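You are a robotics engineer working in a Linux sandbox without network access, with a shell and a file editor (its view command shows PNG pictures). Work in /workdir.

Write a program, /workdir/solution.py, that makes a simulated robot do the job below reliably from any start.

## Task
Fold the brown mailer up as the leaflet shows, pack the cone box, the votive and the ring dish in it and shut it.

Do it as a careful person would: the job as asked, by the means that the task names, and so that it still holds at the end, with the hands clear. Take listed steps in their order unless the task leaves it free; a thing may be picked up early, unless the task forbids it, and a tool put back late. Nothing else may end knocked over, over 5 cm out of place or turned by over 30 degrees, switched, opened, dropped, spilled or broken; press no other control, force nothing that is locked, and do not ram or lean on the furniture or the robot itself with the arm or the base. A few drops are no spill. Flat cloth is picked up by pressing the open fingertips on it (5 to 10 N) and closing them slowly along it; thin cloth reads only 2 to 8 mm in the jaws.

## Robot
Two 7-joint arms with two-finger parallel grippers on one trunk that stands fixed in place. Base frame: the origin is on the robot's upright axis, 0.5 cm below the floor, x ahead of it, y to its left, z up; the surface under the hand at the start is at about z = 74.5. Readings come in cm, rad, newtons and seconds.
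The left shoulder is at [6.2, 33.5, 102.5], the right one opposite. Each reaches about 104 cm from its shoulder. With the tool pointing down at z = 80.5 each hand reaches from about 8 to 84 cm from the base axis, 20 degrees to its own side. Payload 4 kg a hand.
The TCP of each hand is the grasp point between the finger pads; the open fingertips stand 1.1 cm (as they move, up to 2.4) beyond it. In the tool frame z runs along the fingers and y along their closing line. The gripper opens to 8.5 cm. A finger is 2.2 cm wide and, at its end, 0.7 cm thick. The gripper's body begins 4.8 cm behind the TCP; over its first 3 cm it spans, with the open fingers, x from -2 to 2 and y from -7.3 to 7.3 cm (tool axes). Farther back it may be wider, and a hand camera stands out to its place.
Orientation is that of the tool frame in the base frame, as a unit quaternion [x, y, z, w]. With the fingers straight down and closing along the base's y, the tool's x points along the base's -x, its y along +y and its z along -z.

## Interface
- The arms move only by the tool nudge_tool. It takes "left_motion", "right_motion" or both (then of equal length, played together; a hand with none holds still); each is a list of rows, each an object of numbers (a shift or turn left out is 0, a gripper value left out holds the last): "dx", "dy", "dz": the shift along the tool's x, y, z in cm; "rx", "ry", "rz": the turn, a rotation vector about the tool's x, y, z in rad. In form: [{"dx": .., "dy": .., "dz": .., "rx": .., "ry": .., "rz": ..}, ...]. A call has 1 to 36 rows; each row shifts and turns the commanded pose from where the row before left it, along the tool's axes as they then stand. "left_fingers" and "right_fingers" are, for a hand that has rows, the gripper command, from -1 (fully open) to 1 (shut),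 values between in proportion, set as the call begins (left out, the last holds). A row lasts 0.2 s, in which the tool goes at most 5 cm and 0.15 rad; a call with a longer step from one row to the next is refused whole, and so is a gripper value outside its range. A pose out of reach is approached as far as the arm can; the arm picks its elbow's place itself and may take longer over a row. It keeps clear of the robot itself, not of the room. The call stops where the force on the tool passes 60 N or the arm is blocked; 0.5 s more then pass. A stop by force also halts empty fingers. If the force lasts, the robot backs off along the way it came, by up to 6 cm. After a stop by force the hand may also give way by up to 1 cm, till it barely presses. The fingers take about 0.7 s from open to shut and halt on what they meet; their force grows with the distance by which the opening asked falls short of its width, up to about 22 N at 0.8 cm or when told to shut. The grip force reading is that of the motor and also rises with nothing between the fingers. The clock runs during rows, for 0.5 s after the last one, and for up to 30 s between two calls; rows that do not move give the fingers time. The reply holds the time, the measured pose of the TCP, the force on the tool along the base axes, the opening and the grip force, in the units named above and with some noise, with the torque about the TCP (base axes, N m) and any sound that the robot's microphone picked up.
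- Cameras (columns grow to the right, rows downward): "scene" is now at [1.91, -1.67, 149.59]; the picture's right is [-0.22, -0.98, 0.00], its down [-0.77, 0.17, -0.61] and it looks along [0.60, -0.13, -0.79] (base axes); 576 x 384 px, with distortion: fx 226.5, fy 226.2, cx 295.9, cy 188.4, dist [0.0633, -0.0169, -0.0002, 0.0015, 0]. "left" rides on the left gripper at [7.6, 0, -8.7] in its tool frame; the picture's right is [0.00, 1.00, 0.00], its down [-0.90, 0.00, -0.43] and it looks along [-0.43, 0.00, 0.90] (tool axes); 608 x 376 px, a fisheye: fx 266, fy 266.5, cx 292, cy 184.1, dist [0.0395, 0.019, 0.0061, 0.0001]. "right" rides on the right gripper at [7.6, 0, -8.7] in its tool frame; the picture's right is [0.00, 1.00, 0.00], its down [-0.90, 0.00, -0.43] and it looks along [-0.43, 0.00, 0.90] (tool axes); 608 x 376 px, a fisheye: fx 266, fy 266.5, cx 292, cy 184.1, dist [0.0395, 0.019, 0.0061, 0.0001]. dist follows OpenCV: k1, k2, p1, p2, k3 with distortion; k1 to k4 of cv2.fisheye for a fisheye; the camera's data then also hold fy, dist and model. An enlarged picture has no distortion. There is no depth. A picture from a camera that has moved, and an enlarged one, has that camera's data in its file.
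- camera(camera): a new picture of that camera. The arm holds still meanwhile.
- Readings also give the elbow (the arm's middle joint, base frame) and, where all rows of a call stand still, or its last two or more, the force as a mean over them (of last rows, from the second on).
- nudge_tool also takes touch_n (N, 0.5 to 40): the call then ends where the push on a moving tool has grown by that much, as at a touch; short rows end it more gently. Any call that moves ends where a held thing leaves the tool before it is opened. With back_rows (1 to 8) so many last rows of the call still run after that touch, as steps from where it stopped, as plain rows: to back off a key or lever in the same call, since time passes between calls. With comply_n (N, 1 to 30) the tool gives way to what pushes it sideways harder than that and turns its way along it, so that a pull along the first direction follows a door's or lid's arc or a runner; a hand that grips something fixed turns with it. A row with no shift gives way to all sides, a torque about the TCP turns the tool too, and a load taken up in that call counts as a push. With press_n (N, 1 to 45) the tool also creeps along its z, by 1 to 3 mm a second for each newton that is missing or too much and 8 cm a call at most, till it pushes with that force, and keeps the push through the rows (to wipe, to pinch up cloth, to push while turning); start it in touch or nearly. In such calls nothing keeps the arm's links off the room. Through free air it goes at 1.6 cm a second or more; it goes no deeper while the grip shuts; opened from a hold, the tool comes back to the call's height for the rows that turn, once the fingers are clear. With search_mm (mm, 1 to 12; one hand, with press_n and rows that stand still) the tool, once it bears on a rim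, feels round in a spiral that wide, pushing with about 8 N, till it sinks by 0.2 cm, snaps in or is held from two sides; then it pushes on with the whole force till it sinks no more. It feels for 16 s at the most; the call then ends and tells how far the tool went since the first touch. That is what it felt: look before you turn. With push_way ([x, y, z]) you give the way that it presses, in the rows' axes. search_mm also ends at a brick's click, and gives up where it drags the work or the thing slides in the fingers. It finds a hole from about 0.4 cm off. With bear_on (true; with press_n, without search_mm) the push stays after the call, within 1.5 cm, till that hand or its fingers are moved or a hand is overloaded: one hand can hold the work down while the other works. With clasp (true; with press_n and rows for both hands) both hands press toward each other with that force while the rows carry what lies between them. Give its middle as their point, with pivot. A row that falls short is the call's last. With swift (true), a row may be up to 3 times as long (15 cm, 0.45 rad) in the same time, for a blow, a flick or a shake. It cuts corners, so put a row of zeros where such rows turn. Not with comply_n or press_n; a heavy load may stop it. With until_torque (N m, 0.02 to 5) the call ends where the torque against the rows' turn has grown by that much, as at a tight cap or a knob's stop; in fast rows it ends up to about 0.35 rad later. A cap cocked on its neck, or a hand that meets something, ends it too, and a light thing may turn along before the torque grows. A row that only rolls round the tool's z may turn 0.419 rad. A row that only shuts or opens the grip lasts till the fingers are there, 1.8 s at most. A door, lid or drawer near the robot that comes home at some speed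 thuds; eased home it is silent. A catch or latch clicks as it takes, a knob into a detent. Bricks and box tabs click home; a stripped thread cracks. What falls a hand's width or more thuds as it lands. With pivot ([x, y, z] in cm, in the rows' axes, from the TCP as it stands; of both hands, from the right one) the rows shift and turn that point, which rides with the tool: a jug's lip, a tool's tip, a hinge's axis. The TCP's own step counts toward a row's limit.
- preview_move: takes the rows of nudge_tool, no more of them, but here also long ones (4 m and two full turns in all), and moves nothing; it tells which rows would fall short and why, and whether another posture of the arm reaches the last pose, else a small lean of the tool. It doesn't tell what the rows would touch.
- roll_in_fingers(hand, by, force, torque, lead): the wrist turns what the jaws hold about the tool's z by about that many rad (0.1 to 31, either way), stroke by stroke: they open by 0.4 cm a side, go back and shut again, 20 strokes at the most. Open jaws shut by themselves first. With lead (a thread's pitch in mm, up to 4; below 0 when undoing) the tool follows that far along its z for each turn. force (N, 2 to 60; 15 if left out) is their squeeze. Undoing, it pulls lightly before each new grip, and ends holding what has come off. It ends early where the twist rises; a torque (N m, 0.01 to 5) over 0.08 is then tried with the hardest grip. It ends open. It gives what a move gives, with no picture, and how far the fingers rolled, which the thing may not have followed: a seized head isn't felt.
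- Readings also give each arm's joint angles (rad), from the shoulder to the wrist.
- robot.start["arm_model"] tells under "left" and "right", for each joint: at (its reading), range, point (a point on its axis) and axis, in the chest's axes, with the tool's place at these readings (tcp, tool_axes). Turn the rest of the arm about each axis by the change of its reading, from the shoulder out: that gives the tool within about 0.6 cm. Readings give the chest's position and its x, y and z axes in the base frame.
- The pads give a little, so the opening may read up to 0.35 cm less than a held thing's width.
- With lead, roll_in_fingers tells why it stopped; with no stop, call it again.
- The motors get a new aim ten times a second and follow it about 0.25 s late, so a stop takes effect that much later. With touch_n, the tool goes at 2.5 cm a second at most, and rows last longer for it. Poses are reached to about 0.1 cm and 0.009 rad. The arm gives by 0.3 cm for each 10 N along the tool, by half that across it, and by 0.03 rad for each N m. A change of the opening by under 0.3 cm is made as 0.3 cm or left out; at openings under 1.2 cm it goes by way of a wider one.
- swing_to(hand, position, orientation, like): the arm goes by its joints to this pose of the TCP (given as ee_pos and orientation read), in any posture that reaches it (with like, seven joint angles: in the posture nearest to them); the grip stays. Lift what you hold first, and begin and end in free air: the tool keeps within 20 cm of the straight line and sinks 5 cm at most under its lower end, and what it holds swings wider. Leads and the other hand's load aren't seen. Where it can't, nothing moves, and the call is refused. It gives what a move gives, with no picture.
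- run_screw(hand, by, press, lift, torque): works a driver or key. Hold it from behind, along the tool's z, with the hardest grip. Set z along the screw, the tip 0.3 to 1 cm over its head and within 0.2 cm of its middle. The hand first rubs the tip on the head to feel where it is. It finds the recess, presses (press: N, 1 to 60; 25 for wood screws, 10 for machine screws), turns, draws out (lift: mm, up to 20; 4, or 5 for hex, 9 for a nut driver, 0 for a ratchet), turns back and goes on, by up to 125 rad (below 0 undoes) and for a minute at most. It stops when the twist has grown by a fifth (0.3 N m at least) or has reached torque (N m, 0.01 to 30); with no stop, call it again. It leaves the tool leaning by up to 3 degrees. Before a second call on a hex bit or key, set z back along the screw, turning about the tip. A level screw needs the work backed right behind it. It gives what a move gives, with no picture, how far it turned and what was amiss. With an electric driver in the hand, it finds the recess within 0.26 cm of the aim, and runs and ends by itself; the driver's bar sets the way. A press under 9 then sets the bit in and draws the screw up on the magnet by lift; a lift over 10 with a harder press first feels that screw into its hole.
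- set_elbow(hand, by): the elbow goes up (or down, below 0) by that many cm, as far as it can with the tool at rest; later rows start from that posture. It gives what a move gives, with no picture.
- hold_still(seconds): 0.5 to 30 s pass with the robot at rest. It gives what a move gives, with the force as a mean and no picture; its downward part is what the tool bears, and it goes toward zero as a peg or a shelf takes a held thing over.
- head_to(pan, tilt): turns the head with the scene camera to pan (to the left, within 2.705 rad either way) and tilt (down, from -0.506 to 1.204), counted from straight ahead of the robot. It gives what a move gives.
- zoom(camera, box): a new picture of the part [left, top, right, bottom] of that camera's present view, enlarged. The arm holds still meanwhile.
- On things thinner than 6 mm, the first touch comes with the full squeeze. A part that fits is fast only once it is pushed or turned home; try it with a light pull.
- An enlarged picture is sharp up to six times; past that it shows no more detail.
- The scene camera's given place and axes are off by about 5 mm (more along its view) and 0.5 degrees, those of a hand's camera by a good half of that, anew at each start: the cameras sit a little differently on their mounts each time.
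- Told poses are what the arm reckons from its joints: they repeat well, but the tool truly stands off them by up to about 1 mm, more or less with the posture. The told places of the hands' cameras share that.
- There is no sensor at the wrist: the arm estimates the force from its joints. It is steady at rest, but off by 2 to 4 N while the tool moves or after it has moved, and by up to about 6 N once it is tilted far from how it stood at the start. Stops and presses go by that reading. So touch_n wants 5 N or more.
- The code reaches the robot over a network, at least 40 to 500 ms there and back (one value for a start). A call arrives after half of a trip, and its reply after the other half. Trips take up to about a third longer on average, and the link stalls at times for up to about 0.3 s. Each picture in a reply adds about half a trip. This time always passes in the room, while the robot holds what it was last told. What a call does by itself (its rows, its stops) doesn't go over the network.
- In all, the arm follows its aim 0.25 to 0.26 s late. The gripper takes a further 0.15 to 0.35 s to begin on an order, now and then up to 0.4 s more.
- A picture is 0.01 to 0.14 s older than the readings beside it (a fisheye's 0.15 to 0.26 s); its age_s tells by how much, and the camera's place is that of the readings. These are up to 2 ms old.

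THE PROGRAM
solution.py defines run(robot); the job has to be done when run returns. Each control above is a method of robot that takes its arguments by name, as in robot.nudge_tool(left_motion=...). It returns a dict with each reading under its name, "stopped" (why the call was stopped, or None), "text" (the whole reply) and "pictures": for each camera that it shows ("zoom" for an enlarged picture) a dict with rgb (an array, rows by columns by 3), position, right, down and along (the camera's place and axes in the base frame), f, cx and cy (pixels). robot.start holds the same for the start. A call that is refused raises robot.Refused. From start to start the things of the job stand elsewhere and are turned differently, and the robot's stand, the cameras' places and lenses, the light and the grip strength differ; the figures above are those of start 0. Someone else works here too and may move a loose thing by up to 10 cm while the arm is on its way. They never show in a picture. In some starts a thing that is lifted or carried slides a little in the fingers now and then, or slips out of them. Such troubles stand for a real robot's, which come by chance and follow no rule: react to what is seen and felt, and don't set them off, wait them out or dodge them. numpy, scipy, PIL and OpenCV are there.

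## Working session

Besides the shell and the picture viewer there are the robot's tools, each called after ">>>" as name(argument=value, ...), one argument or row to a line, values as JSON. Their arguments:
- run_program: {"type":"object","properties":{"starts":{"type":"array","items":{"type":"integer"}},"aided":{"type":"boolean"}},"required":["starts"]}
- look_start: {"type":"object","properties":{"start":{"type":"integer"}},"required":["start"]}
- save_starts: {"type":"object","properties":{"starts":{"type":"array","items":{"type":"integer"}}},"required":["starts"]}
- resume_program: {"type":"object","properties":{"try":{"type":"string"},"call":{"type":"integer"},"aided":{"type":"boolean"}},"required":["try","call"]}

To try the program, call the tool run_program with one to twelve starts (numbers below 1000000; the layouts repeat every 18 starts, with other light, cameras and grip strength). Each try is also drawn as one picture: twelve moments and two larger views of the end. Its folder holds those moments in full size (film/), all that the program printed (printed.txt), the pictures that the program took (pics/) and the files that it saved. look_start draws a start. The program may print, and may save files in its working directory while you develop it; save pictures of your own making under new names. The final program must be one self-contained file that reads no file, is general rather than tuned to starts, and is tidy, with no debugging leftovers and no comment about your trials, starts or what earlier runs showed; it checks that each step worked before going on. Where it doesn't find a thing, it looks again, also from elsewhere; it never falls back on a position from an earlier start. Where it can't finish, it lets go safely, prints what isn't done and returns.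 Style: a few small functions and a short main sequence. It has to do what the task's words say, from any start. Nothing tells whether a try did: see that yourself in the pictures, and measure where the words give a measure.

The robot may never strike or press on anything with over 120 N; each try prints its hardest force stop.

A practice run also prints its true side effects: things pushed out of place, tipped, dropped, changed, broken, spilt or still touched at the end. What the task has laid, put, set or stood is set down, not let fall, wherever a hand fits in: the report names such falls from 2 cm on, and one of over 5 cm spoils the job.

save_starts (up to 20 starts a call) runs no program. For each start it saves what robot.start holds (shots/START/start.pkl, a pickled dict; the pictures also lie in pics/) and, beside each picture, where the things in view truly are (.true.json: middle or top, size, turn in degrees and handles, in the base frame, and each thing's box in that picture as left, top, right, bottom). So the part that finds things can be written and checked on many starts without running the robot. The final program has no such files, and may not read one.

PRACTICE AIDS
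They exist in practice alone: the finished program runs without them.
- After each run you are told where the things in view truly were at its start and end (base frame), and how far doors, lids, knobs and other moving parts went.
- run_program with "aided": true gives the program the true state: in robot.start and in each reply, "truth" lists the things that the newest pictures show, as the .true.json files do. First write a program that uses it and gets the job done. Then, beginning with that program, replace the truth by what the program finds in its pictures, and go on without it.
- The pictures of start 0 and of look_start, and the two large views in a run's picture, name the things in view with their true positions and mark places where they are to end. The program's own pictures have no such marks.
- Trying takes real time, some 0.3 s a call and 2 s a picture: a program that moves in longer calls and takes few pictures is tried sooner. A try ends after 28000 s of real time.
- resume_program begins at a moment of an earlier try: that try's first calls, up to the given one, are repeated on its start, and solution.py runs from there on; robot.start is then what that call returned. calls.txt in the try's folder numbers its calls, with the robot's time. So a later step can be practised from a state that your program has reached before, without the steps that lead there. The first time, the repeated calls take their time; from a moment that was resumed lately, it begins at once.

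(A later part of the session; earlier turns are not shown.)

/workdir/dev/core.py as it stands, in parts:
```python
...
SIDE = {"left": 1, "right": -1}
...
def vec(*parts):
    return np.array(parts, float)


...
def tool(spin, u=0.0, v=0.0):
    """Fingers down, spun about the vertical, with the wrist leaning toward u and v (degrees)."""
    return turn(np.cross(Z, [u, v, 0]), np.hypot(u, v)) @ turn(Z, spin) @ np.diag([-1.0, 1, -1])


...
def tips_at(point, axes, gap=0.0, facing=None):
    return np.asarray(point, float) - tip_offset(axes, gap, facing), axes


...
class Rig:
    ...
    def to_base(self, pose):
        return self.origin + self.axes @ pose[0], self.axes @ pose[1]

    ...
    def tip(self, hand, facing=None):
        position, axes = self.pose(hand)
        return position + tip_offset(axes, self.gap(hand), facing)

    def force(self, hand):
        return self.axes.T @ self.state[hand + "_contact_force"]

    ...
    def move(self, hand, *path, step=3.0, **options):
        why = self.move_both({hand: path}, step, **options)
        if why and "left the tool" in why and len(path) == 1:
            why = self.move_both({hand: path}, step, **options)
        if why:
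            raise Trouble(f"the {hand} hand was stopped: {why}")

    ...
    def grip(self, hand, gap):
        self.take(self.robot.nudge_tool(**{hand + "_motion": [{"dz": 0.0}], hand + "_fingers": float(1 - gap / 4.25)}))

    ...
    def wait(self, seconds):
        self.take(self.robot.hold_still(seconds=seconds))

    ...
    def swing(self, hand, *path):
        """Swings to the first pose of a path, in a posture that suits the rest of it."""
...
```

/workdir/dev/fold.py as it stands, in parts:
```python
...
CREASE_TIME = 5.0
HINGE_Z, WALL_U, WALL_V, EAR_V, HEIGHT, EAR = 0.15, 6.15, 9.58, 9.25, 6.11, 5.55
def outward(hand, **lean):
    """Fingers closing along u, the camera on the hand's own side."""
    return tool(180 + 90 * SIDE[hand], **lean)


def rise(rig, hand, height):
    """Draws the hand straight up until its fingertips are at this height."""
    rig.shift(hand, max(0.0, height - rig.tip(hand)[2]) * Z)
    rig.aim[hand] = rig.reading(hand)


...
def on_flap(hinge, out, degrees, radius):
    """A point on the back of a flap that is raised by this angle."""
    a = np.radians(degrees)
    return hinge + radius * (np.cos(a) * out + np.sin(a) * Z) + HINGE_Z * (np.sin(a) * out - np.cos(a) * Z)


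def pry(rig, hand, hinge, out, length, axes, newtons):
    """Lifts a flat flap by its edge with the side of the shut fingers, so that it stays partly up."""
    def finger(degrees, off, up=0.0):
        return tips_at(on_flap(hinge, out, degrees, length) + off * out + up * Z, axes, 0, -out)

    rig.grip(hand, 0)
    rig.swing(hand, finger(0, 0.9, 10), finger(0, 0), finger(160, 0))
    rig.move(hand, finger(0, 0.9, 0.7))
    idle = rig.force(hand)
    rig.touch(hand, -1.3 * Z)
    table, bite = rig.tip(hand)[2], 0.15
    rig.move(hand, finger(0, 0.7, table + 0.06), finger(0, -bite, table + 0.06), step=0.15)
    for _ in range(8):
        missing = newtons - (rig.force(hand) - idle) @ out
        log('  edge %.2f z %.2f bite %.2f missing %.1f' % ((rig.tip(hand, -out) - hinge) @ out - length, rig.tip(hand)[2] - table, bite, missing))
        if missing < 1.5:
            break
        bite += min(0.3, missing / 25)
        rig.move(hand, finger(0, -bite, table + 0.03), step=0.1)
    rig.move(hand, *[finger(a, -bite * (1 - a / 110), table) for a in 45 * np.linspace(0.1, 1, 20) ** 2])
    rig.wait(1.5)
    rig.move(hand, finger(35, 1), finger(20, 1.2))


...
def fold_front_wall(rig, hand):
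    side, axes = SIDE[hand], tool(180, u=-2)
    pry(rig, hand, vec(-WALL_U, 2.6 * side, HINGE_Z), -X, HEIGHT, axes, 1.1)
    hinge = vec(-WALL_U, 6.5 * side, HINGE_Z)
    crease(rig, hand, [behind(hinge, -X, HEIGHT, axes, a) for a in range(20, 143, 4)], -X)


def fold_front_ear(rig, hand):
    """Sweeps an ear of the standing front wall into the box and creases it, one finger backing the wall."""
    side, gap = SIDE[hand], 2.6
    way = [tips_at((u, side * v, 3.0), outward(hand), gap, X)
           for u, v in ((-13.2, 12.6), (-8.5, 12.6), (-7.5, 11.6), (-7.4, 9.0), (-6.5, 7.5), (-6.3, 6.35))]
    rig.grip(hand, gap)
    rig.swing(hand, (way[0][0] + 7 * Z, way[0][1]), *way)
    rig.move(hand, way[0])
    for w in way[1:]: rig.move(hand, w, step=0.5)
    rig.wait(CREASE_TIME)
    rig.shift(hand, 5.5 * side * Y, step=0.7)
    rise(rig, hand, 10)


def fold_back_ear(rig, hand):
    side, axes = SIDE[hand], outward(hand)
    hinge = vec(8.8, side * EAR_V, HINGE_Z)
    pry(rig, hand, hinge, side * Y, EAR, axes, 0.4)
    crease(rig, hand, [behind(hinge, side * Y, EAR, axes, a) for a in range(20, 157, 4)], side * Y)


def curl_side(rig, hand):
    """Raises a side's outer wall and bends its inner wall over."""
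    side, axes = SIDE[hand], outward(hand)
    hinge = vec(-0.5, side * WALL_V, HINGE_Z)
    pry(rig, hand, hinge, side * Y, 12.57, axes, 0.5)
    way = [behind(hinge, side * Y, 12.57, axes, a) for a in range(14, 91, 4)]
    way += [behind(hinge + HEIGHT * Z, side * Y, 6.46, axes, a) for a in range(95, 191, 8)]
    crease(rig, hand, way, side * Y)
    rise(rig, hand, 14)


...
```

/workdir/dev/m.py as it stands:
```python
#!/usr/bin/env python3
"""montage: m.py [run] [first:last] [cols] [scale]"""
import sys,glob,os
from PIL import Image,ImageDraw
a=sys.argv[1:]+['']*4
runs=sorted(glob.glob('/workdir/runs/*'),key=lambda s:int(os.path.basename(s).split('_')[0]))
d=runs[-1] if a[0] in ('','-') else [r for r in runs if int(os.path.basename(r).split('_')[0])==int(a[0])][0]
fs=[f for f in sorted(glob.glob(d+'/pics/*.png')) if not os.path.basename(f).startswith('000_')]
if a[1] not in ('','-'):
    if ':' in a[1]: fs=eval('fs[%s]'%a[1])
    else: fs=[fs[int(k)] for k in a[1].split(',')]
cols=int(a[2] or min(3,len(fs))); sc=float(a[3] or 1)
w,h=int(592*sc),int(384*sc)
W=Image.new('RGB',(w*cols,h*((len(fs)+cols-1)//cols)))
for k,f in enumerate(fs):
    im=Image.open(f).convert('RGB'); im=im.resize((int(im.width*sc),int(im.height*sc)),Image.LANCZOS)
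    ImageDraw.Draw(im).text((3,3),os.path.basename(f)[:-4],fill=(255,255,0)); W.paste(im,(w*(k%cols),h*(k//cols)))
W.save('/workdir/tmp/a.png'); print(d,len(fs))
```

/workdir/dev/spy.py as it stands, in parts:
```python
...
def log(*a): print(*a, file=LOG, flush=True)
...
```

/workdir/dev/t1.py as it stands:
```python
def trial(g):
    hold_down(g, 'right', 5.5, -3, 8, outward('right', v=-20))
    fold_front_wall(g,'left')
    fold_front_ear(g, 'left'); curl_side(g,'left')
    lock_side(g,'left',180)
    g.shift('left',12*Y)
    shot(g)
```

>>> run_program(
  starts=[0],
  aided=true,
)

```text
start 0: the program ran to its end; ended at 155 s after 61 calls; force stops 0; side effects: mailer is still touched; mailer back is still touched; picture: runs/023_start0/film.png
truly, at the start (base frame, cm): brown mailer middle [46.7, -16.1, 74.7], turned -86.0 degrees; cone box middle [60.7, -36.4, 75.5], turned -120.0 degrees; brown mailer inside top [47.1, -16.1, 74.8], turned -86.0 degrees; votive middle [53.0, 10.9, 75.6], turned -176.0 degrees; ring dish middle [70.8, -34.3, 75.4], turned 152.0 degrees; drain pin middle [47.6, 18.8, 77.3], turned -89.0 degrees; drain pin middle [42.8, 18.7, 77.3], turned -89.0 degrees; brown mailer left inner wall middle [45.2, 3.2, 74.7], turned to 0.0 degrees (shut 90.0, open 0.0); drain pin middle [52.4, 18.9, 77.3], turned -89.0 degrees; brown mailer left wall top middle [45.5, -0.1, 74.7], turned to 0.0 degrees (shut 90.0, open 0.0); pin block middle [47.6, 18.8, 75.6], turned -89.0 degrees; brown mailer left outer wall middle [45.7, -3.5, 74.7], turned to 0.0 degrees (shut 90.0, open 0.0); brown mailer left back ear middle [54.8, -3.5, 74.7], turned to 0.0 degrees (shut 90.0, open 0.0); brown mailer left front ear middle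 [36.7, -4.8, 74.7], turned to -0.0 degrees (shut 90.0, open 0.0); brown mailer right inner wall middle [48.1, -35.4, 74.7], turned to 0.0 degrees (shut 90.0, open 0.0); planter core middle [45.4, 26.2, 76.7], turned 91.0 degrees
truly, at the end (base frame, cm): brown mailer middle [46.7, -16.1, 74.7], turned -86.0 degrees; cone box middle [60.7, -36.4, 75.5], turned -120.0 degrees; brown mailer inside top [47.1, -16.1, 74.8], turned -86.0 degrees; votive middle [53.0, 10.9, 75.6], turned -176.0 degrees; ring dish middle [70.8, -34.3, 75.4], turned 152.0 degrees; brown mailer back wall middle [55.9, -15.4, 74.7], turned to -0.0 degrees (shut 90.0, open 0.0); brown mailer right back ear middle [56.7, -27.4, 74.7], turned to 0.0 degrees (shut 90.0, open 0.0); brown mailer right outer wall middle [47.7, -28.7, 74.7], turned to 0.0 degrees (shut 90.0, open 0.0); brown mailer lid middle [64.9, -14.7, 74.7], turned to 0.0 degrees (shut 90.0, open 0.0); brown mailer right wall top middle [48.0, -32.1, 74.7], turned to -0.0 degrees (shut 90.0, open 0.0); brown mailer left inner wall middle [45.2, 3.2, 74.7], turned to -0.2 degrees (shut 90.0, open 0.0); brown mailer right lid wing middle [65.9, -25.4, 74.7], turned to 0.0 degrees (shut 90.0, open 0.0); brown mailer left wall top middle [45.5, -0.1, 74.7], turned to -0.4 degrees (shut 90.0, open 0.0); brown mailer front wall middle [37.6, -16.8, 74.7], turned to 0.3 degrees (shut 90.0, open 0.0); brown mailer left back ear middle [54.9, -3.5, 74.7], turned to 0.0 degrees (shut 90.0, open 0.0); brown mailer left outer wall middle [45.8, -3.5, 74.7], turned to 0.3 degrees (shut 90.0, open 0.0)
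truly, parts that move: brown mailer left inner wall turns from 90 (shut) to 0 (open) degrees: 0 at the start, -0.2 to 0 on the way, -0.2 at the end; brown mailer left wall top turns from 90 (shut) to 0 (open) degrees: 0 at the start, -0.4 to 0 on the way, -0.4 at the end; brown mailer left outer wall turns from 90 (shut) to 0 (open) degrees: 0 at the start, 0 to 0.3 on the way, 0.3 at the end; brown mailer left back ear turns from 90 (shut) to 0 (open) degrees: 0 at the start, 0 to 0 on the way, 0 at the end; brown mailer left front ear turns from 90 (shut) to 0 (open) degrees: -0 at the start, -0 to -0 on the way, -0 at the end; brown mailer right inner wall turns from 90 (shut) to 0 (open) degrees: 0 at the start, 0 to 0 on the way, -0 at the end; brown mailer back wall turns from 90 (shut) to 0 (open) degrees: -0 at the start, -0 to -0 on the way, -0 at the end; brown mailer right back ear turns from 90 (shut) to 0 (open) degrees: 0 at the start, 0 to 0 on the way, 0 at the end
```

```bash
cd /workdir && dev/k; dev/m.py
```

```text
1 hold_down G r[-2.1,-25.2,31.9]w8.05 F[0,0,0] M=0.0,0.0,0.2y0t0
  edge 0.11 z 0.06 bite 0.15 missing -2.9
  edge 0.06 z 0.02 bite 0.15 missing -3.2
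/workdir/runs/023_start0 1
```

```bash
cd /workdir && sed -i 's/HEIGHT, axes, 1.1)/HEIGHT, axes, 13)/; s/EAR, axes, 0.4)/EAR, axes, 7)/; s/12.57, axes, 0.5)/12.57, axes, 7)/' dev/fold.py; dev/b t1
```

```text
(no output)
```

>>> run_program(
  starts=[0],
  aided=true,
)

```text
start 0: the program ran to its end; ended at 163 s after 68 calls; force stops 0; side effects: mailer is still touched; mailer back is still touched; picture: runs/024_start0/film.png
truly, at the start (base frame, cm): brown mailer middle [46.7, -16.1, 74.7], turned -86.0 degrees; cone box middle [60.7, -36.4, 75.5], turned -120.0 degrees; brown mailer inside top [47.1, -16.1, 74.8], turned -86.0 degrees; votive middle [53.0, 10.9, 75.6], turned -176.0 degrees; ring dish middle [70.8, -34.3, 75.4], turned 152.0 degrees; drain pin middle [47.6, 18.8, 77.3], turned -89.0 degrees; drain pin middle [42.8, 18.7, 77.3], turned -89.0 degrees; brown mailer left inner wall middle [45.2, 3.2, 74.7], turned to 0.0 degrees (shut 90.0, open 0.0); drain pin middle [52.4, 18.9, 77.3], turned -89.0 degrees; brown mailer left wall top middle [45.5, -0.1, 74.7], turned to 0.0 degrees (shut 90.0, open 0.0); pin block middle [47.6, 18.8, 75.6], turned -89.0 degrees; brown mailer left outer wall middle [45.7, -3.5, 74.7], turned to 0.0 degrees (shut 90.0, open 0.0); brown mailer left back ear middle [54.8, -3.5, 74.7], turned to 0.0 degrees (shut 90.0, open 0.0); brown mailer left front ear middle [36.7, -4.8, 74.7], turned to -0.0 degrees (shut 90.0, open 0.0); brown mailer right inner wall middle [48.1, -35.4, 74.7], turned to 0.0 degrees (shut 90.0, open 0.0); planter core middle [45.4, 26.2, 76.7], turned 91.0 degrees
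truly, at the end (base frame, cm): brown mailer middle [47.2, -16.1, 74.7], turned -86.0 degrees; cone box middle [60.7, -36.4, 75.5], turned -120.0 degrees; brown mailer inside top [47.6, -16.1, 74.8], turned -86.0 degrees; votive middle [53.0, 10.9, 75.6], turned -176.0 degrees; ring dish middle [70.8, -34.3, 75.4], turned 152.0 degrees; brown mailer back wall middle [56.4, -15.5, 74.7], turned to -0.0 degrees (shut 90.0, open 0.0); brown mailer right back ear middle [57.0, -27.5, 74.7], turned to 0.1 degrees (shut 90.0, open 0.0); brown mailer right outer wall middle [48.0, -28.7, 74.7], turned to 0.0 degrees (shut 90.0, open 0.0); brown mailer lid middle [65.4, -14.9, 74.7], turned to 0.1 degrees (shut 90.0, open 0.0); brown mailer right wall top middle [48.2, -32.1, 74.7], turned to -0.0 degrees (shut 90.0, open 0.0); brown mailer left inner wall middle [46.0, 3.2, 74.7], turned to 0.1 degrees (shut 90.0, open 0.0); brown mailer right lid wing middle [66.2, -25.6, 74.7], turned to 0.0 degrees (shut 90.0, open 0.0); brown mailer left wall top middle [46.2, -0.1, 74.7], turned to 0.1 degrees (shut 90.0, open 0.0); brown mailer front wall middle [38.1, -16.7, 74.7], turned to -0.0 degrees (shut 90.0, open 0.0); brown mailer left back ear middle [55.5, -3.5, 74.7], turned to 0.1 degrees (shut 90.0, open 0.0); brown mailer left outer wall middle [46.4, -3.5, 74.7], turned to 0.3 degrees (shut 90.0, open 0.0)
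truly, parts that move: brown mailer left inner wall turns from 90 (shut) to 0 (open) degrees: 0 at the start, 0 to 0.1 on the way, 0.1 at the end; brown mailer left wall top turns from 90 (shut) to 0 (open) degrees: 0 at the start, 0 to 0.1 on the way, 0.1 at the end; brown mailer left outer wall turns from 90 (shut) to 0 (open) degrees: 0 at the start, 0 to 0.3 on the way, 0.3 at the end; brown mailer left back ear turns from 90 (shut) to 0 (open) degrees: 0 at the start, 0 to 0.1 on the way, 0.1 at the end; brown mailer left front ear turns from 90 (shut) to 0 (open) degrees: -0 at the start, -0 to -0 on the way, 0 at the end; brown mailer right inner wall turns from 90 (shut) to 0 (open) degrees: 0 at the start, 0 to 0 on the way, -0 at the end; brown mailer back wall turns from 90 (shut) to 0 (open) degrees: -0 at the start, -0 to -0 on the way, -0 at the end; brown mailer right back ear turns from 90 (shut) to 0 (open) degrees: 0 at the start, 0 to 0.1 on the way, 0.1 at the end
```

```bash
cd /workdir && dev/k; dev/m.py
```

```text
1 hold_down G r[-2.1,-25.2,31.9]w8.05 F[0,0,0] M=0.0,0.0,0.2y0t0
  edge 0.10 z 0.08 bite 0.15 missing 8.2
  edge 0.09 z 0.07 bite 0.45 missing 5.3
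  edge 0.08 z 0.08 bite 0.66 missing 2.7
  edge 0.08 z 0.08 bite 0.77 missing 1.8
  edge 0.03 z 0.02 bite 0.84 missing 2.2
15 pry  l[-13.2,2.6,0.1]w0.00 F[-11,2,1] M=0.2,0.0,0.2y0t0
  edge -0.07 z 0.01 bite 0.93 missing 2.4
  edge -0.06 z 0.01 bite 1.03 missing 0.8
17 pry  l[-11.1,2.5,4.4]w0.00 F[-1,2,-2] M=0.2,0.0,0.2y1t0
18 pry W l[-11.1,2.5,4.4]w0.00 F[-1,2,-2] r[5.6,-3.0,0.4]w8.72 F[-3,2,34] M=0.0,0.0,0.2y1t0
  edge 0.06 z 0.06 bite 0.15 missing 1.6
40 pry  l[-0.5,23.3,0.0]w0.00 F[2,7,1] M=0.0,0.0,0.2y0t0
  edge 0.06 z 0.04 bite 0.21 missing -0.2
64 lock_side W l[-0.6,9.4,2.4]w0.00 F[1,2,-2] r[5.6,-3.0,0.4]w8.72 F[-3,2,34] M=0.2,0.0,0.2y0t0
/workdir/runs/024_start0 1
```

```bash
cd /workdir && cat > dev/t2.py <<'E'
def trial(g):
    h='left'; hinge=vec(-.5,9.58,.15); out=Y; axes=outward(h); length=12.57; bite=.21
    def finger(degrees, off, up=0.0):
        return tips_at(on_flap(hinge, out, degrees, length) + off * out + up * Z, axes, 0, -out)
    length=(g.tip(h,-out)-hinge)@out-.06
    g.aim[h]=g.to_base(finger(0,-bite,.03))
    for a in (45 * np.linspace(0.1, 1, 20) ** 2)[:14]:
        g.move(h,finger(a,-bite*(1-a/110),.0)); T=g.robot.T; A=np.array([T['brown mailer left '+n]['now'] for n in ('outer wall','wall top','inner wall')]); c=np.radians(np.cumsum(A))
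        log('   %.1f'%a,g.tip(h,-out)-hinge, A, 'edge mid z %.2f'%(np.sin(c)@[6.11,.67,5.85]), g.force(h), g.state['left_torque'])
E
dev/b t2 40
```

```text
(no output)
```

>>> resume_program(
  try="024_start0",
  call=40,
  aided=true,
)

```text
start 0: the program ran to its end; ended at 115 s after 14 calls; force stops 0; side effects: mailer is still touched; mailer back is still touched; picture: runs/025_start0/film.png
truly, at the start (base frame, cm): brown mailer middle [46.7, -16.1, 74.7], turned -86.0 degrees; cone box middle [60.7, -36.4, 75.5], turned -120.0 degrees; brown mailer inside top [47.1, -16.1, 74.8], turned -86.0 degrees; votive middle [53.0, 10.9, 75.6], turned -176.0 degrees; ring dish middle [70.8, -34.3, 75.4], turned 152.0 degrees; drain pin middle [47.6, 18.8, 77.3], turned -89.0 degrees; drain pin middle [42.8, 18.7, 77.3], turned -89.0 degrees; brown mailer left inner wall middle [45.2, 3.2, 74.7], turned to 0.0 degrees (shut 90.0, open 0.0); drain pin middle [52.4, 18.9, 77.3], turned -89.0 degrees; brown mailer left wall top middle [45.5, -0.1, 74.7], turned to 0.0 degrees (shut 90.0, open 0.0); pin block middle [47.6, 18.8, 75.6], turned -89.0 degrees; brown mailer left outer wall middle [45.7, -3.5, 74.7], turned to 0.0 degrees (shut 90.0, open 0.0); brown mailer left back ear middle [54.8, -3.5, 74.7], turned to 0.0 degrees (shut 90.0, open 0.0); brown mailer left front ear middle [36.7, -4.8, 74.7], turned to -0.0 degrees (shut 90.0, open 0.0); brown mailer right inner wall middle [48.1, -35.4, 74.7], turned to 0.0 degrees (shut 90.0, open 0.0); planter core middle [45.4, 26.2, 76.7], turned 91.0 degrees
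truly, at the end (base frame, cm): brown mailer middle [47.2, -16.1, 74.7], turned -86.0 degrees; cone box middle [60.7, -36.4, 75.5], turned -120.0 degrees; brown mailer inside top [47.6, -16.1, 74.8], turned -86.0 degrees; votive middle [53.0, 10.9, 75.6], turned -176.0 degrees; ring dish middle [70.8, -34.3, 75.4], turned 152.0 degrees; brown mailer back wall middle [56.4, -15.5, 74.7], turned to -0.0 degrees (shut 90.0, open 0.0); brown mailer left inner wall middle [46.0, 3.2, 74.7], turned to -0.2 degrees (shut 90.0, open 0.0); brown mailer right back ear middle [57.0, -27.5, 74.7], turned to 0.1 degrees (shut 90.0, open 0.0); brown mailer left wall top middle [46.2, -0.1, 74.7], turned to -0.1 degrees (shut 90.0, open 0.0); brown mailer right outer wall middle [48.0, -28.7, 74.7], turned to 0.0 degrees (shut 90.0, open 0.0); brown mailer left outer wall middle [46.4, -3.5, 74.7], turned to 0.4 degrees (shut 90.0, open 0.0); brown mailer lid middle [65.4, -14.9, 74.7], turned to 0.1 degrees (shut 90.0, open 0.0); drain pin middle [42.8, 18.7, 77.3], turned -89.0 degrees; drain pin middle [47.6, 18.8, 77.3], turned -89.0 degrees; brown mailer right wall top middle [48.2, -32.1, 74.7], turned to -0.0 degrees (shut 90.0, open 0.0); pin block middle [47.6, 18.8, 75.6], turned -89.0 degrees
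truly, parts that move: brown mailer left inner wall turns from 90 (shut) to 0 (open) degrees: 0 at the start, -0.2 to 6.9 on the way, -0.2 at the end; brown mailer left wall top turns from 90 (shut) to 0 (open) degrees: 0 at the start, -0.1 to 7.6 on the way, -0.1 at the end; brown mailer left outer wall turns from 90 (shut) to 0 (open) degrees: 0 at the start, 0 to 9.7 on the way, 0.4 at the end; brown mailer left back ear turns from 90 (shut) to 0 (open) degrees: 0 at the start, 0 to 0.1 on the way, 0.1 at the end; brown mailer left front ear turns from 90 (shut) to 0 (open) degrees: -0 at the start, -0 to -0 on the way, 0 at the end; brown mailer right inner wall turns from 90 (shut) to 0 (open) degrees: 0 at the start, 0 to 0 on the way, -0 at the end; brown mailer back wall turns from 90 (shut) to 0 (open) degrees: -0 at the start, -0 to -0 on the way, -0 at the end; brown mailer right back ear turns from 90 (shut) to 0 (open) degrees: 0 at the start, 0 to 0.1 on the way, 0.1 at the end
```

```bash
cd /workdir && dev/l | grep '^  '
```

```text
   0.5 [ 0.03 12.69 -0.1 ] [ 0. -0. -0.] edge mid z 0.00 [ 2.68  6.83 -0.7 ] [-0.15, 0.18, 0.03]
   1.0 [ 0.02 12.67 -0.05] [ 0.4 -0.  -0. ] edge mid z 0.09 [ 2.01  7.28 -1.3 ] [-0.22, 0.08, -0.02]
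   1.7 [ 0.04 12.67  0.18] [ 1.3  0.1 -0. ] edge mid z 0.30 [ 1.7  5.7 -1.5] [-0.18, -0.04, -0.03]
   2.6 [ 0.02 12.65  0.38] [1.7 0.6 0.4] edge mid z 0.48 [ 2.83  6.12 -1.8 ] [-0.24, 0.1, 0.07]
   3.8 [ 0.01 12.65  0.58] [2.3 0.9 0.7] edge mid z 0.68 [ 1.21  2.92 -0.6 ] [0.2, -0.1, 0.03]
   5.1 [ 0.   12.62  0.87] [2.8 1.8 1.5] edge mid z 0.97 [ 0.29  5.59 -1.3 ] [0.09, -0.03, 0.08]
   6.6 [-0.   12.58  1.26] [3.7 2.7 2.4] edge mid z 1.36 [-0.94  5.18 -1.  ] [-0.12, -0.43, 0.07]
   8.4 [-0.01 12.53  1.67] [4.7 3.5 3.1] edge mid z 1.74 [ 1.17  6.73 -1.4 ] [-0.37, 0.03, 0.01]
   10.3 [ 0.01 12.47  2.04] [5.6 4.4 4. ] edge mid z 2.13 [ 1.57  5.3  -2.1 ] [-0.07, 0.01, 0.05]
   12.5 [ 0.01 12.36  2.46] [6.7 5.4 4.8] edge mid z 2.55 [ 0.41  4.38 -1.6 ] [-0.2, -0.04, -0.11]
   14.8 [-0.   12.22  2.99] [7.9 6.6 6. ] edge mid z 3.06 [-0.65  3.65 -1.1 ] [0.23, -0.04, 0.06]
   17.4 [-0.04 12.06  3.58] [9.7 7.6 6.9] edge mid z 3.63 [ 0.77  3.86 -0.8 ] [-0.1, 0.04, 0.1]
   20.1 [-0.07 11.71  4.22] [ 0.4 -0.1 -0.2] edge mid z 0.06 [ 0.05  2.1  -0.6 ] [-0.27, -0.05, 0.08]
   23.1 [-0.11 11.54  4.81] [ 0.4 -0.1 -0.2] edge mid z 0.06 [-0.59  1.55 -1.3 ] [-0.14, 0.12, -0.11]
```

```bash
cd /workdir
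python3 - <<'E'
s=open('/workdir/dev/fold.py').read()
s=s.replace('''    rig.move(hand, *[finger(a, -bite * (1 - a / 110), table) for a in 45 * np.linspace(0.1, 1, 20) ** 2])
''','''    rig.move(hand, finger(0, -bite, table + 0.7), finger(0, 1, table + 0.5), finger(0, 1, table - 0.03), step=0.15)
    rig.move(hand, finger(0, -bite, table + 0.01), step=0.15)
    log('  again edge %.2f z %.2f' % ((rig.tip(hand, -out) - hinge) @ out - length, rig.tip(hand)[2] - table), rig.force(hand) - idle)
    rig.move(hand, *[finger(a, -bite - 0.35 * min(1, a / 15), table) for a in 45 * np.linspace(0.1, 1, 20) ** 2])
''')
s=s.replace('2.6 * side, HINGE_Z), -X, HEIGHT, axes, 13','2.1 * side, HINGE_Z), -X, HEIGHT, axes, 14').replace('axes, 7)','axes, 6)').replace('tool(180, u=-2)','tool(180, u=-1)')
open('/workdir/dev/fold.py','w').write(s)
E
sed -i "s/5.5, -3, 8/5.5, -1.5, 8/" dev/t1.py; dev/b t1
```

```text
(no output)
```

>>> run_program(
  starts=[0],
  aided=true,
)

```text
start 0: the program ran to its end; ended at 178 s after 71 calls; force stops 0; side effects: mailer is still touched; mailer back is still touched; picture: runs/026_start0/film.png
truly, at the start (base frame, cm): brown mailer middle [46.7, -16.1, 74.7], turned -86.0 degrees; cone box middle [60.7, -36.4, 75.5], turned -120.0 degrees; brown mailer inside top [47.1, -16.1, 74.8], turned -86.0 degrees; votive middle [53.0, 10.9, 75.6], turned -176.0 degrees; ring dish middle [70.8, -34.3, 75.4], turned 152.0 degrees; drain pin middle [47.6, 18.8, 77.3], turned -89.0 degrees; drain pin middle [42.8, 18.7, 77.3], turned -89.0 degrees; brown mailer left inner wall middle [45.2, 3.2, 74.7], turned to 0.0 degrees (shut 90.0, open 0.0); drain pin middle [52.4, 18.9, 77.3], turned -89.0 degrees; brown mailer left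 wall top middle [45.5, -0.1, 74.7], turned to 0.0 degrees (shut 90.0, open 0.0); pin block middle [47.6, 18.8, 75.6], turned -89.0 degrees; brown mailer left outer wall middle [45.7, -3.5, 74.7], turned to 0.0 degrees (shut 90.0, open 0.0); brown mailer left back ear middle [54.8, -3.5, 74.7], turned to 0.0 degrees (shut 90.0, open 0.0); brown mailer left front ear middle [36.7, -4.8, 74.7], turned to -0.0 degrees (shut 90.0, open 0.0); brown mailer right inner wall middle [48.1, -35.4, 74.7], turned to 0.0 degrees (shut 90.0, open 0.0); planter core middle [45.4, 26.2, 76.7], turned 91.0 degrees
truly, at the end (base frame, cm): brown mailer middle [47.4, -16.3, 74.7], turned -86.0 degrees; cone box middle [60.7, -36.4, 75.5], turned -120.0 degrees; brown mailer inside top [47.8, -16.2, 74.8], turned -86.0 degrees; votive middle [53.0, 10.9, 75.6], turned -176.0 degrees; ring dish middle [70.8, -34.3, 75.4], turned 152.0 degrees; brown mailer back wall middle [56.6, -15.6, 74.7], turned to -0.0 degrees (shut 90.0, open 0.0); brown mailer right back ear middle [57.3, -27.6, 74.7], turned to 1.3 degrees (shut 90.0, open 0.0); brown mailer right outer wall middle [48.3, -28.9, 74.7], turned to 0.3 degrees (shut 90.0, open 0.0); brown mailer front wall middle [40.5, -16.8, 77.6], turned to 74.1 degrees (shut 90.0, open 0.0); brown mailer lid middle [65.6, -14.9, 74.7], turned to 0.0 degrees (shut 90.0, open 0.0); brown mailer left inner wall middle [46.0, 3.0, 74.9], turned to -1.3 degrees (shut 90.0, open 0.0); brown mailer left back ear middle [55.6, -3.7, 74.7], turned to 0.2 degrees (shut 90.0, open 0.0); brown mailer left wall top middle [46.2, -0.3, 74.7], turned to 4.1 degrees (shut 90.0, open 0.0); brown mailer right wall top middle [48.6, -32.3, 74.7], turned to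 -0.0 degrees (shut 90.0, open 0.0); brown mailer left outer wall middle [46.5, -3.7, 74.7], turned to -0.0 degrees (shut 90.0, open 0.0); brown mailer right lid wing middle [66.5, -25.6, 74.7], turned to 1.2 degrees (shut 90.0, open 0.0)
truly, parts that move: brown mailer left inner wall turns from 90 (shut) to 0 (open) degrees: 0 at the start, -1.3 to 0.5 on the way, -1.3 at the end; brown mailer left wall top turns from 90 (shut) to 0 (open) degrees: 0 at the start, 0 to 4.1 on the way, 4.1 at the end; brown mailer left outer wall turns from 90 (shut) to 0 (open) degrees: 0 at the start, -2.9 to 0.5 on the way, -0 at the end; brown mailer left back ear turns from 90 (shut) to 0 (open) degrees: 0 at the start, 0 to 0.2 on the way, 0.2 at the end; brown mailer left front ear turns from 90 (shut) to 0 (open) degrees: -0 at the start, -0 to 15.5 on the way, 3.1 at the end; brown mailer right inner wall turns from 90 (shut) to 0 (open) degrees: 0 at the start, 0 to 0 on the way, 0 at the end; brown mailer back wall turns from 90 (shut) to 0 (open) degrees: -0 at the start, -0.1 to -0 on the way, -0 at the end; brown mailer right back ear turns from 90 (shut) to 0 (open) degrees: 0 at the start, 0 to 1.3 on the way, 1.3 at the end
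```

```bash
cd /workdir && dev/k; dev/m.py
```

```text
1 hold_down G r[-2.1,-25.2,31.9]w8.05 F[0,0,0] M=0.0,0.0,0.2y0t0
  edge 0.06 z 0.05 bite 0.15 missing 10.4
  edge 0.06 z 0.04 bite 0.45 missing 6.6
  edge 0.05 z 0.04 bite 0.71 missing 2.4
  edge 0.01 z 0.03 bite 0.81 missing 2.7
14 pry  l[-13.2,2.1,0.1]w0.00 F[-11,2,2] M=0.2,0.0,0.2y0t0
  edge -0.05 z 0.05 bite 0.92 missing 2.3
15 pry  l[-13.3,2.0,0.1]w0.00 F[-13,3,3] M=0.0,0.0,0.2y0t0
  edge -0.06 z 0.05 bite 1.01 missing 0.7
16 pry  l[-14.3,2.0,0.0]w0.00 F[0,1,0] fw=1 M=0.2,0.0,0.2y0t0
17 pry  l[-13.3,2.0,0.0]w0.00 F[-14,2,2] fw=0 M=0.0,0.0,0.2y0t0
  again edge -0.08 z -0.03 [-14.73   1.66   2.7 ]
18 pry  l[-11.1,2.0,4.5]w0.00 F[-11,3,3] fw=48 M=0.5,0.0,0.2y0t0
19 pry W l[-11.2,1.9,4.5]w0.00 F[-10,2,3] r[5.6,-1.5,0.5]w8.67 F[-3,-1,34] fw=50 M=0.2,0.0,0.2y1t0
20 pry  l[-14.2,2.0,2.1]w0.00 F[1,1,-0] fw=23
21 crease  l[-4.1,6.5,3.9]w0.00 F[-12,5,10] fw=130
22 crease W l[-4.1,6.5,3.9]w0.00 F[-12,4,10] r[5.6,-1.5,0.4]w8.72 F[-1,-0,34] M=0.0,0.0,0.2y1t0
23 crease  l[-11.1,6.4,4.3]w0.00 F[2,0,-1] fw=76 M=0.0,0.0,0.2y0t0
24 rise  l[-11.1,6.4,10.1]w0.00 F[0,0,-1] M=0.2,0.0,0.2y0t0
25 fold_front_ear G l[-11.0,6.4,10.0]w2.59 F[1,-0,-1] M=0.2,0.0,0.2y1t0
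28 fold_front_ear  l[-7.3,12.6,3.0]w2.57 F[-4,2,-0] fw=98 lfe=16
29 fold_front_ear  l[-6.5,11.9,3.0]w2.67 F[-6,9,1] fw=106 lfe=15 low=-3 lwt=2 rbe=1 row=1 M=0.2,0.0,0.2y1t1
30 fold_front_ear  l[-6.1,8.9,3.1]w2.75 F[-3,3,-1] fw=117 lfe=2 low=0 lwt=1 M=0.2,-0.2,0.2y1t0
31 fold_front_ear  l[-5.2,7.5,3.1]w2.73 F[-1,3,1] fw=128 lfe=1 row=0 M=0.2,0.0,0.2y0t0
32 fold_front_ear  l[-5.0,6.3,3.1]w2.73 F[-2,3,-0] fw=129 lfe=0
34 fold_front_ear  l[-5.0,11.6,3.2]w2.73 F[-3,-1,0] lfe=1
35 rise  l[-5.1,11.9,9.8]w2.59 F[0,2,-1] fw=76 lfe=3
40 pry  l[-0.5,23.2,0.0]w0.00 F[-1,4,-1] lwt=0
  edge -0.02 z 0.02 bite 0.15 missing 2.7
  edge -0.02 z 0.03 bite 0.26 missing 1.3
42 pry  l[-0.5,24.3,0.0]w0.00 F[1,0,2] lwt=1
  again edge 0.01 z -0.03 [0.14 5.2  3.5 ]
44 pry  l[-0.5,19.0,8.8]w0.00 F[-1,2,-2] fw=74 liw=-1 lwt=4
47 crease  l[-0.5,5.4,6.0]w0.00 F[1,1,1] rlw=1
/workdir/runs/026_start0 1
```

```bash
cd /workdir
python3 - <<'E'
s=open('/workdir/dev/fold.py').read()
a=s.index('    rig.move(hand, finger(0, -bite, table + 0.7)'); b=s.index('    rig.move(hand, *[finger(a, -bite - 0.35')
s=s[:a]+s[b:]
s=s.replace('45 * np.linspace(0.1, 1, 20)','52 * np.linspace(0.1, 1, 20)').replace('finger(35, 1), finger(20, 1.2)','finger(42, 1.3), finger(20, 1.2)')
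s=s.replace("pry(rig, hand, hinge, side * Y, 12.57, axes, 6)","pry(rig, hand, hinge + 6.3 * side * Y, side * Y, 6.27, axes, 7)").replace('range(14, 91, 4)','range(10, 91, 4)')
a=s.index('def fold_front_ear'); b=s.index('def fold_back_ear')
s=s[:a]+'''def fold_front_ear(rig, hand):
    """Sweeps an ear of the standing front wall round into the box and creases it."""
    side, axes = SIDE[hand], tool(180)

    def finger(degrees, z=1.3):
        a = np.radians(degrees)
        return tips_at((-6.3 + 4.7 * np.sin(a), side * (EAR_V + 4.7 * np.cos(a)), z), axes)

    rig.grip(hand, 0)
    rig.swing(hand, finger(-60, 10), finger(-60), finger(140))
    rig.move(hand, finger(-60))
    for a, b in ((-60, 10), (10, 50), (50, 90), (90, 115), (115, 135)):
        rig.move(hand, *[finger(a) for a in range(a + 5, b + 1, 5)])
    rig.wait(CREASE_TIME)
    rig.move(hand, *[finger(a) for a in range(135, 40, -10)])
    rise(rig, hand, 10)


'''+s[b:]
open('/workdir/dev/fold.py','w').write(s)
E
dev/b t1
```

```text
(no output)
```

>>> run_program(
  starts=[0],
  aided=true,
)

```text
start 0: the program ran to its end; ended at 77 s after 28 calls; force stops 0; side effects: mailer is still touched; mailer left front ear is still touched; mailer back is still touched; picture: runs/027_start0/film.png
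truly, at the start (base frame, cm): brown mailer middle [46.7, -16.1, 74.7], turned -86.0 degrees; cone box middle [60.7, -36.4, 75.5], turned -120.0 degrees; brown mailer inside top [47.1, -16.1, 74.8], turned -86.0 degrees; votive middle [53.0, 10.9, 75.6], turned -176.0 degrees; ring dish middle [70.8, -34.3, 75.4], turned 152.0 degrees; drain pin middle [47.6, 18.8, 77.3], turned -89.0 degrees; drain pin middle [42.8, 18.7, 77.3], turned -89.0 degrees; brown mailer left inner wall middle [45.2, 3.2, 74.7], turned to 0.0 degrees (shut 90.0, open 0.0); drain pin middle [52.4, 18.9, 77.3], turned -89.0 degrees; brown mailer left wall top middle [45.5, -0.1, 74.7], turned to 0.0 degrees (shut 90.0, open 0.0); pin block middle [47.6, 18.8, 75.6], turned -89.0 degrees; brown mailer left outer wall middle [45.7, -3.5, 74.7], turned to 0.0 degrees (shut 90.0, open 0.0); brown mailer left back ear middle [54.8, -3.5, 74.7], turned to 0.0 degrees (shut 90.0, open 0.0); brown mailer left front ear middle [36.7, -4.8, 74.7], turned to -0.0 degrees (shut 90.0, open 0.0); brown mailer right inner wall middle [48.1, -35.4, 74.7], turned to 0.0 degrees (shut 90.0, open 0.0); planter core middle [45.4, 26.2, 76.7], turned 91.0 degrees
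truly, at the end (base frame, cm): brown mailer middle [49.0, -16.7, 74.9], turned -89.0 degrees; cone box middle [60.7, -36.4, 75.5], turned -120.0 degrees; brown mailer inside top [49.4, -16.7, 75.0], turned -89.0 degrees; votive middle [53.0, 10.9, 75.6], turned -176.0 degrees; ring dish middle [70.8, -34.3, 75.4], turned 152.0 degrees; brown mailer left front ear middle [44.5, -5.0, 77.6], turned to 19.2 degrees (shut 90.0, open 0.0); brown mailer back wall middle [58.3, -16.6, 74.9], turned to -0.1 degrees (shut 90.0, open 0.0); brown mailer left outer wall middle [48.8, -4.1, 74.9], turned to -4.9 degrees (shut 90.0, open 0.0); brown mailer left wall top middle [48.8, -0.7, 74.7], turned to 3.9 degrees (shut 90.0, open 0.0); brown mailer left inner wall middle [48.7, 2.6, 74.7], turned to 0.0 degrees (shut 90.0, open 0.0); brown mailer front wall middle [43.8, -16.9, 77.7], turned to 108.3 degrees (shut 90.0, open 0.0); brown mailer right back ear middle [58.3, -28.6, 74.7], turned to 1.6 degrees (shut 90.0, open 0.0); brown mailer right outer wall middle [49.3, -29.4, 74.7], turned to 1.5 degrees (shut 90.0, open 0.0); brown mailer lid middle [67.3, -16.4, 74.8], turned to 0.1 degrees (shut 90.0, open 0.0); brown mailer left back ear middle [57.9, -4.6, 75.1], turned to 0.2 degrees (shut 90.0, open 0.0); brown mailer right front ear middle [44.0, -28.9, 77.4], turned to -0.2 degrees (shut 90.0, open 0.0)
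truly, parts that move: brown mailer left inner wall turns from 90 (shut) to 0 (open) degrees: 0 at the start, 0 to 0 on the way, 0 at the end; brown mailer left wall top turns from 90 (shut) to 0 (open) degrees: 0 at the start, 0 to 3.9 on the way, 3.9 at the end; brown mailer left outer wall turns from 90 (shut) to 0 (open) degrees: 0 at the start, -4.9 to 0.1 on the way, -4.9 at the end; brown mailer left back ear turns from 90 (shut) to 0 (open) degrees: 0 at the start, 0 to 0.2 on the way, 0.2 at the end; brown mailer left front ear turns from 90 (shut) to 0 (open) degrees: -0 at the start, -0 to 19.2 on the way, 19.2 at the end; brown mailer right inner wall turns from 90 (shut) to 0 (open) degrees: 0 at the start, 0 to 0 on the way, 0 at the end; brown mailer back wall turns from 90 (shut) to 0 (open) degrees: -0 at the start, -0.1 to -0 on the way, -0.1 at the end; brown mailer right back ear turns from 90 (shut) to 0 (open) degrees: 0 at the start, 0 to 1.6 on the way, 1.6 at the end
```

```bash
cd /workdir && dev/k | grep -v '^  edge'; dev/m.py
```

```text
1 hold_down G r[-2.1,-25.2,31.9]w8.05 F[0,0,0] M=0.0,0.0,0.2y0t0
14 pry  l[-13.2,2.1,0.0]w0.00 F[-12,3,2] M=0.2,0.0,0.2y0t0
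16 pry  l[-10.2,2.1,5.2]w0.00 F[-10,6,5] fw=58 M=0.5,0.0,0.2y0t0
17 pry W l[-10.4,2.0,5.2]w0.00 F[-9,6,6] r[5.6,-1.4,0.4]w8.67 F[-3,0,36] M=0.2,0.0,0.2y1t0
18 pry  l[-14.2,2.1,2.1]w0.00 F[0,1,1] fw=29
19 crease  l[-4.1,6.5,4.0]w0.00 F[-12,4,9] fw=129
21 crease  l[-11.1,6.5,4.3]w0.00 F[0,1,-1] fw=75
26 fold_front_ear  l[-6.0,14.1,1.2]w0.00 F[-10,2,1] fw=99 lfe=14
27 fold_front_ear  l[-3.9,13.6,1.3]w0.00 F[-22,20,12] fw=106 lfe=18 low=-3 lwt=3 rbe=1 row=1 M=1.2,-0.5,0.2y-1t1
28 fold_front_ear  l[-4.7,13.1,1.5]w0.00 F[-7,3,2] fw=108 lfe=19 low=-5 lwt=4 rbe=2 row=2 M=1.0,-0.2,0.5y-1t1
   ! stopped in row 8 (left hand): the arm was blocked; the commanded pose is now the measured one
    fold_front_ear(g, 'left'); curl_side(g,'left')
    rig.move(hand, *[finger(a) for a in range(a + 5, b + 1, 5)])
<run_path>.Trouble: the left hand was stopped: stopped in row 8 (left hand): the arm was blocked; the commanded pose is now the measured oneTraceback (most recent call last):
  File "/workdir/dev/m.py", line 14, in <module>
    W=Image.new('RGB',(w*cols,h*((len(fs)+cols-1)//cols)))
                                 ~~~~~~~~~~~~~~~~^^~~~~
ZeroDivisionError: integer division or modulo by zero
```

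```bash
cd /workdir && python3 - <<'E'
s=open('/workdir/dev/fold.py').read()
s=s.replace('''    side, axes = SIDE[hand], tool(180)

    def finger(degrees, z=1.3):
        a = np.radians(degrees)
''','''    side = SIDE[hand]

    def finger(degrees, z=2.0):
        a = np.radians(degrees)
        axes = tool(180, -15 * np.cos(a), 15 * side * max(0, np.sin(a)))
''').replace('(-6.3 + 4.7','(-6.5 + 4.7')
open('/workdir/dev/fold.py','w').write(s)
E
dev/b t1
```

```text
(no output)
```

>>> run_program(
  starts=[0],
  aided=true,
)

```text
start 0: the program ran to its end; ended at 165 s after 68 calls; force stops 0; side effects: mailer is still touched; mailer back is still touched; picture: runs/028_start0/film.png
truly, at the start (base frame, cm): brown mailer middle [46.7, -16.1, 74.7], turned -86.0 degrees; cone box middle [60.7, -36.4, 75.5], turned -120.0 degrees; brown mailer inside top [47.1, -16.1, 74.8], turned -86.0 degrees; votive middle [53.0, 10.9, 75.6], turned -176.0 degrees; ring dish middle [70.8, -34.3, 75.4], turned 152.0 degrees; drain pin middle [47.6, 18.8, 77.3], turned -89.0 degrees; drain pin middle [42.8, 18.7, 77.3], turned -89.0 degrees; brown mailer left inner wall middle [45.2, 3.2, 74.7], turned to 0.0 degrees (shut 90.0, open 0.0); drain pin middle [52.4, 18.9, 77.3], turned -89.0 degrees; brown mailer left wall top middle [45.5, -0.1, 74.7], turned to 0.0 degrees (shut 90.0, open 0.0); pin block middle [47.6, 18.8, 75.6], turned -89.0 degrees; brown mailer left outer wall middle [45.7, -3.5, 74.7], turned to 0.0 degrees (shut 90.0, open 0.0); brown mailer left back ear middle [54.8, -3.5, 74.7], turned to 0.0 degrees (shut 90.0, open 0.0); brown mailer left front ear middle [36.7, -4.8, 74.7], turned to -0.0 degrees (shut 90.0, open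 0.0); brown mailer right inner wall middle [48.1, -35.4, 74.7], turned to 0.0 degrees (shut 90.0, open 0.0); planter core middle [45.4, 26.2, 76.7], turned 91.0 degrees
truly, at the end (base frame, cm): brown mailer middle [47.3, -16.1, 74.7], turned -86.0 degrees; cone box middle [60.7, -36.4, 75.5], turned -120.0 degrees; brown mailer inside top [47.7, -16.1, 74.8], turned -86.0 degrees; votive middle [53.0, 10.9, 75.6], turned -176.0 degrees; ring dish middle [70.8, -34.3, 75.4], turned 152.0 degrees; brown mailer back wall middle [56.5, -15.5, 74.7], turned to -0.0 degrees (shut 90.0, open 0.0); brown mailer right back ear middle [57.2, -27.5, 74.7], turned to 0.1 degrees (shut 90.0, open 0.0); brown mailer right outer wall middle [48.2, -28.7, 74.7], turned to 0.0 degrees (shut 90.0, open 0.0); brown mailer left inner wall middle [46.7, -6.5, 84.2], turned to 24.3 degrees (shut 90.0, open 0.0); brown mailer lid middle [65.6, -14.9, 74.7], turned to 0.0 degrees (shut 90.0, open 0.0); brown mailer left outer wall middle [46.7, -6.1, 77.7], turned to 82.0 degrees (shut 90.0, open 0.0); brown mailer left wall top middle [46.6, -5.7, 81.1], turned to 1.4 degrees (shut 90.0, open 0.0); brown mailer left back ear middle [55.6, -3.5, 74.7], turned to 0.3 degrees (shut 90.0, open 0.0); brown mailer front wall middle [38.2, -16.7, 74.7], turned to 0.0 degrees (shut 90.0, open 0.0); brown mailer right wall top middle [48.4, -32.1, 74.7], turned to -0.0 degrees (shut 90.0, open 0.0); brown mailer right lid wing middle [66.4, -25.6, 74.7], turned to 0.1 degrees (shut 90.0, open 0.0)
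truly, parts that move: brown mailer left inner wall turns from 90 (shut) to 0 (open) degrees: 0 at the start, 0 to 48.5 on the way, 24.3 at the end; brown mailer left wall top turns from 90 (shut) to 0 (open) degrees: 0 at the start, -0.3 to 11.1 on the way, 1.4 at the end; brown mailer left outer wall turns from 90 (shut) to 0 (open) degrees: 0 at the start, 0 to 141.6 on the way, 82 at the end; brown mailer left back ear turns from 90 (shut) to 0 (open) degrees: 0 at the start, 0 to 0.3 on the way, 0.3 at the end; brown mailer left front ear turns from 90 (shut) to 0 (open) degrees: -0 at the start, -0 to -0 on the way, 0 at the end; brown mailer right inner wall turns from 90 (shut) to 0 (open) degrees: 0 at the start, 0 to 0 on the way, 0 at the end; brown mailer back wall turns from 90 (shut) to 0 (open) degrees: -0 at the start, -0 to -0 on the way, -0 at the end; brown mailer right back ear turns from 90 (shut) to 0 (open) degrees: 0 at the start, 0 to 0.1 on the way, 0.1 at the end
```

```bash
cd /workdir && dev/k | grep -v '^  edge' | tail -n +7; dev/m.py
```

```text
19 crease  l[-3.6,6.5,3.4]w0.00 F[-1,-0,0] M=0.0,0.0,0.2y0t0
20 crease W l[-3.5,6.5,3.4]w0.00 F[-1,0,0] r[5.6,-1.5,0.5]w8.72 F[-3,1,35] M=0.0,0.0,0.2y1t0
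29 fold_front_ear  l[-2.3,7.2,1.8]w0.00 F[0,0,-1] M=0.0,0.0,0.2y0t0
41 pry  l[-0.6,20.5,5.2]w0.00 F[-1,8,5] liw=47 lwt=11
42 pry W l[-0.5,20.5,5.2]w0.00 F[-1,8,4] r[5.6,-1.5,0.5]w8.72 F[-3,1,35] liw=48 lwt=10
43 pry  l[-0.6,24.1,2.2]w0.00 F[-2,3,-1] liw=22 lwt=0
44 crease  l[-0.6,5.4,6.1]w0.00 F[0,1,1] liw=30 low=127 lwt=5
45 crease W l[-0.5,5.4,6.1]w0.00 F[0,2,1] r[5.6,-1.5,0.5]w8.72 F[-3,1,35] liw=28 lwt=4
46 crease  l[-0.6,18.8,9.1]w0.00 F[-0,1,-1] liw=24 low=73 lwt=2
52 lock_side  l[-0.5,14.9,9.3]w5.75 F[-0,2,-0] low=75
53 lock_side  l[-0.6,10.9,9.3]w5.75 F[-1,2,-2] low=98
54 lock_side  l[-0.6,8.9,8.4]w5.75 F[1,2,1] liw=25 low=110
55 lock_side  l[-0.5,7.9,6.6]w5.81 F[-1,0,1] low=124
56 lock_side  l[-0.4,7.8,4.0]w5.97 F[1,1,5] liw=24 low=140
58 lock_side  l[-0.5,7.7,3.4]w4.29 F[-3,0,14] low=142
59 lock_side G l[-0.4,8.2,2.6]w2.57 F[-1,3,5] low=140 lwt=1
60 lock_side  l[-0.5,8.8,2.5]w2.48 F[0,1,0] low=138
61 lock_side G l[-0.6,8.8,2.4]w1.43 F[-0,2,1] low=134
62 lock_side  l[-0.5,9.3,2.4]w1.43 F[-0,1,1] low=129
63 lock_side G l[-0.5,9.3,2.5]w0.00 F[-0,2,1] low=117
65 lock_side G l[-0.5,9.3,2.6]w2.97 F[-1,2,-0] low=136
66 rise  l[-0.5,9.3,12.0]w3.00 F[-1,1,-2] low=91
67 trial  l[-0.6,21.2,12.0]w3.00 F[0,0,-2] low=82 lwt=2
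/workdir/runs/028_start0 1
```

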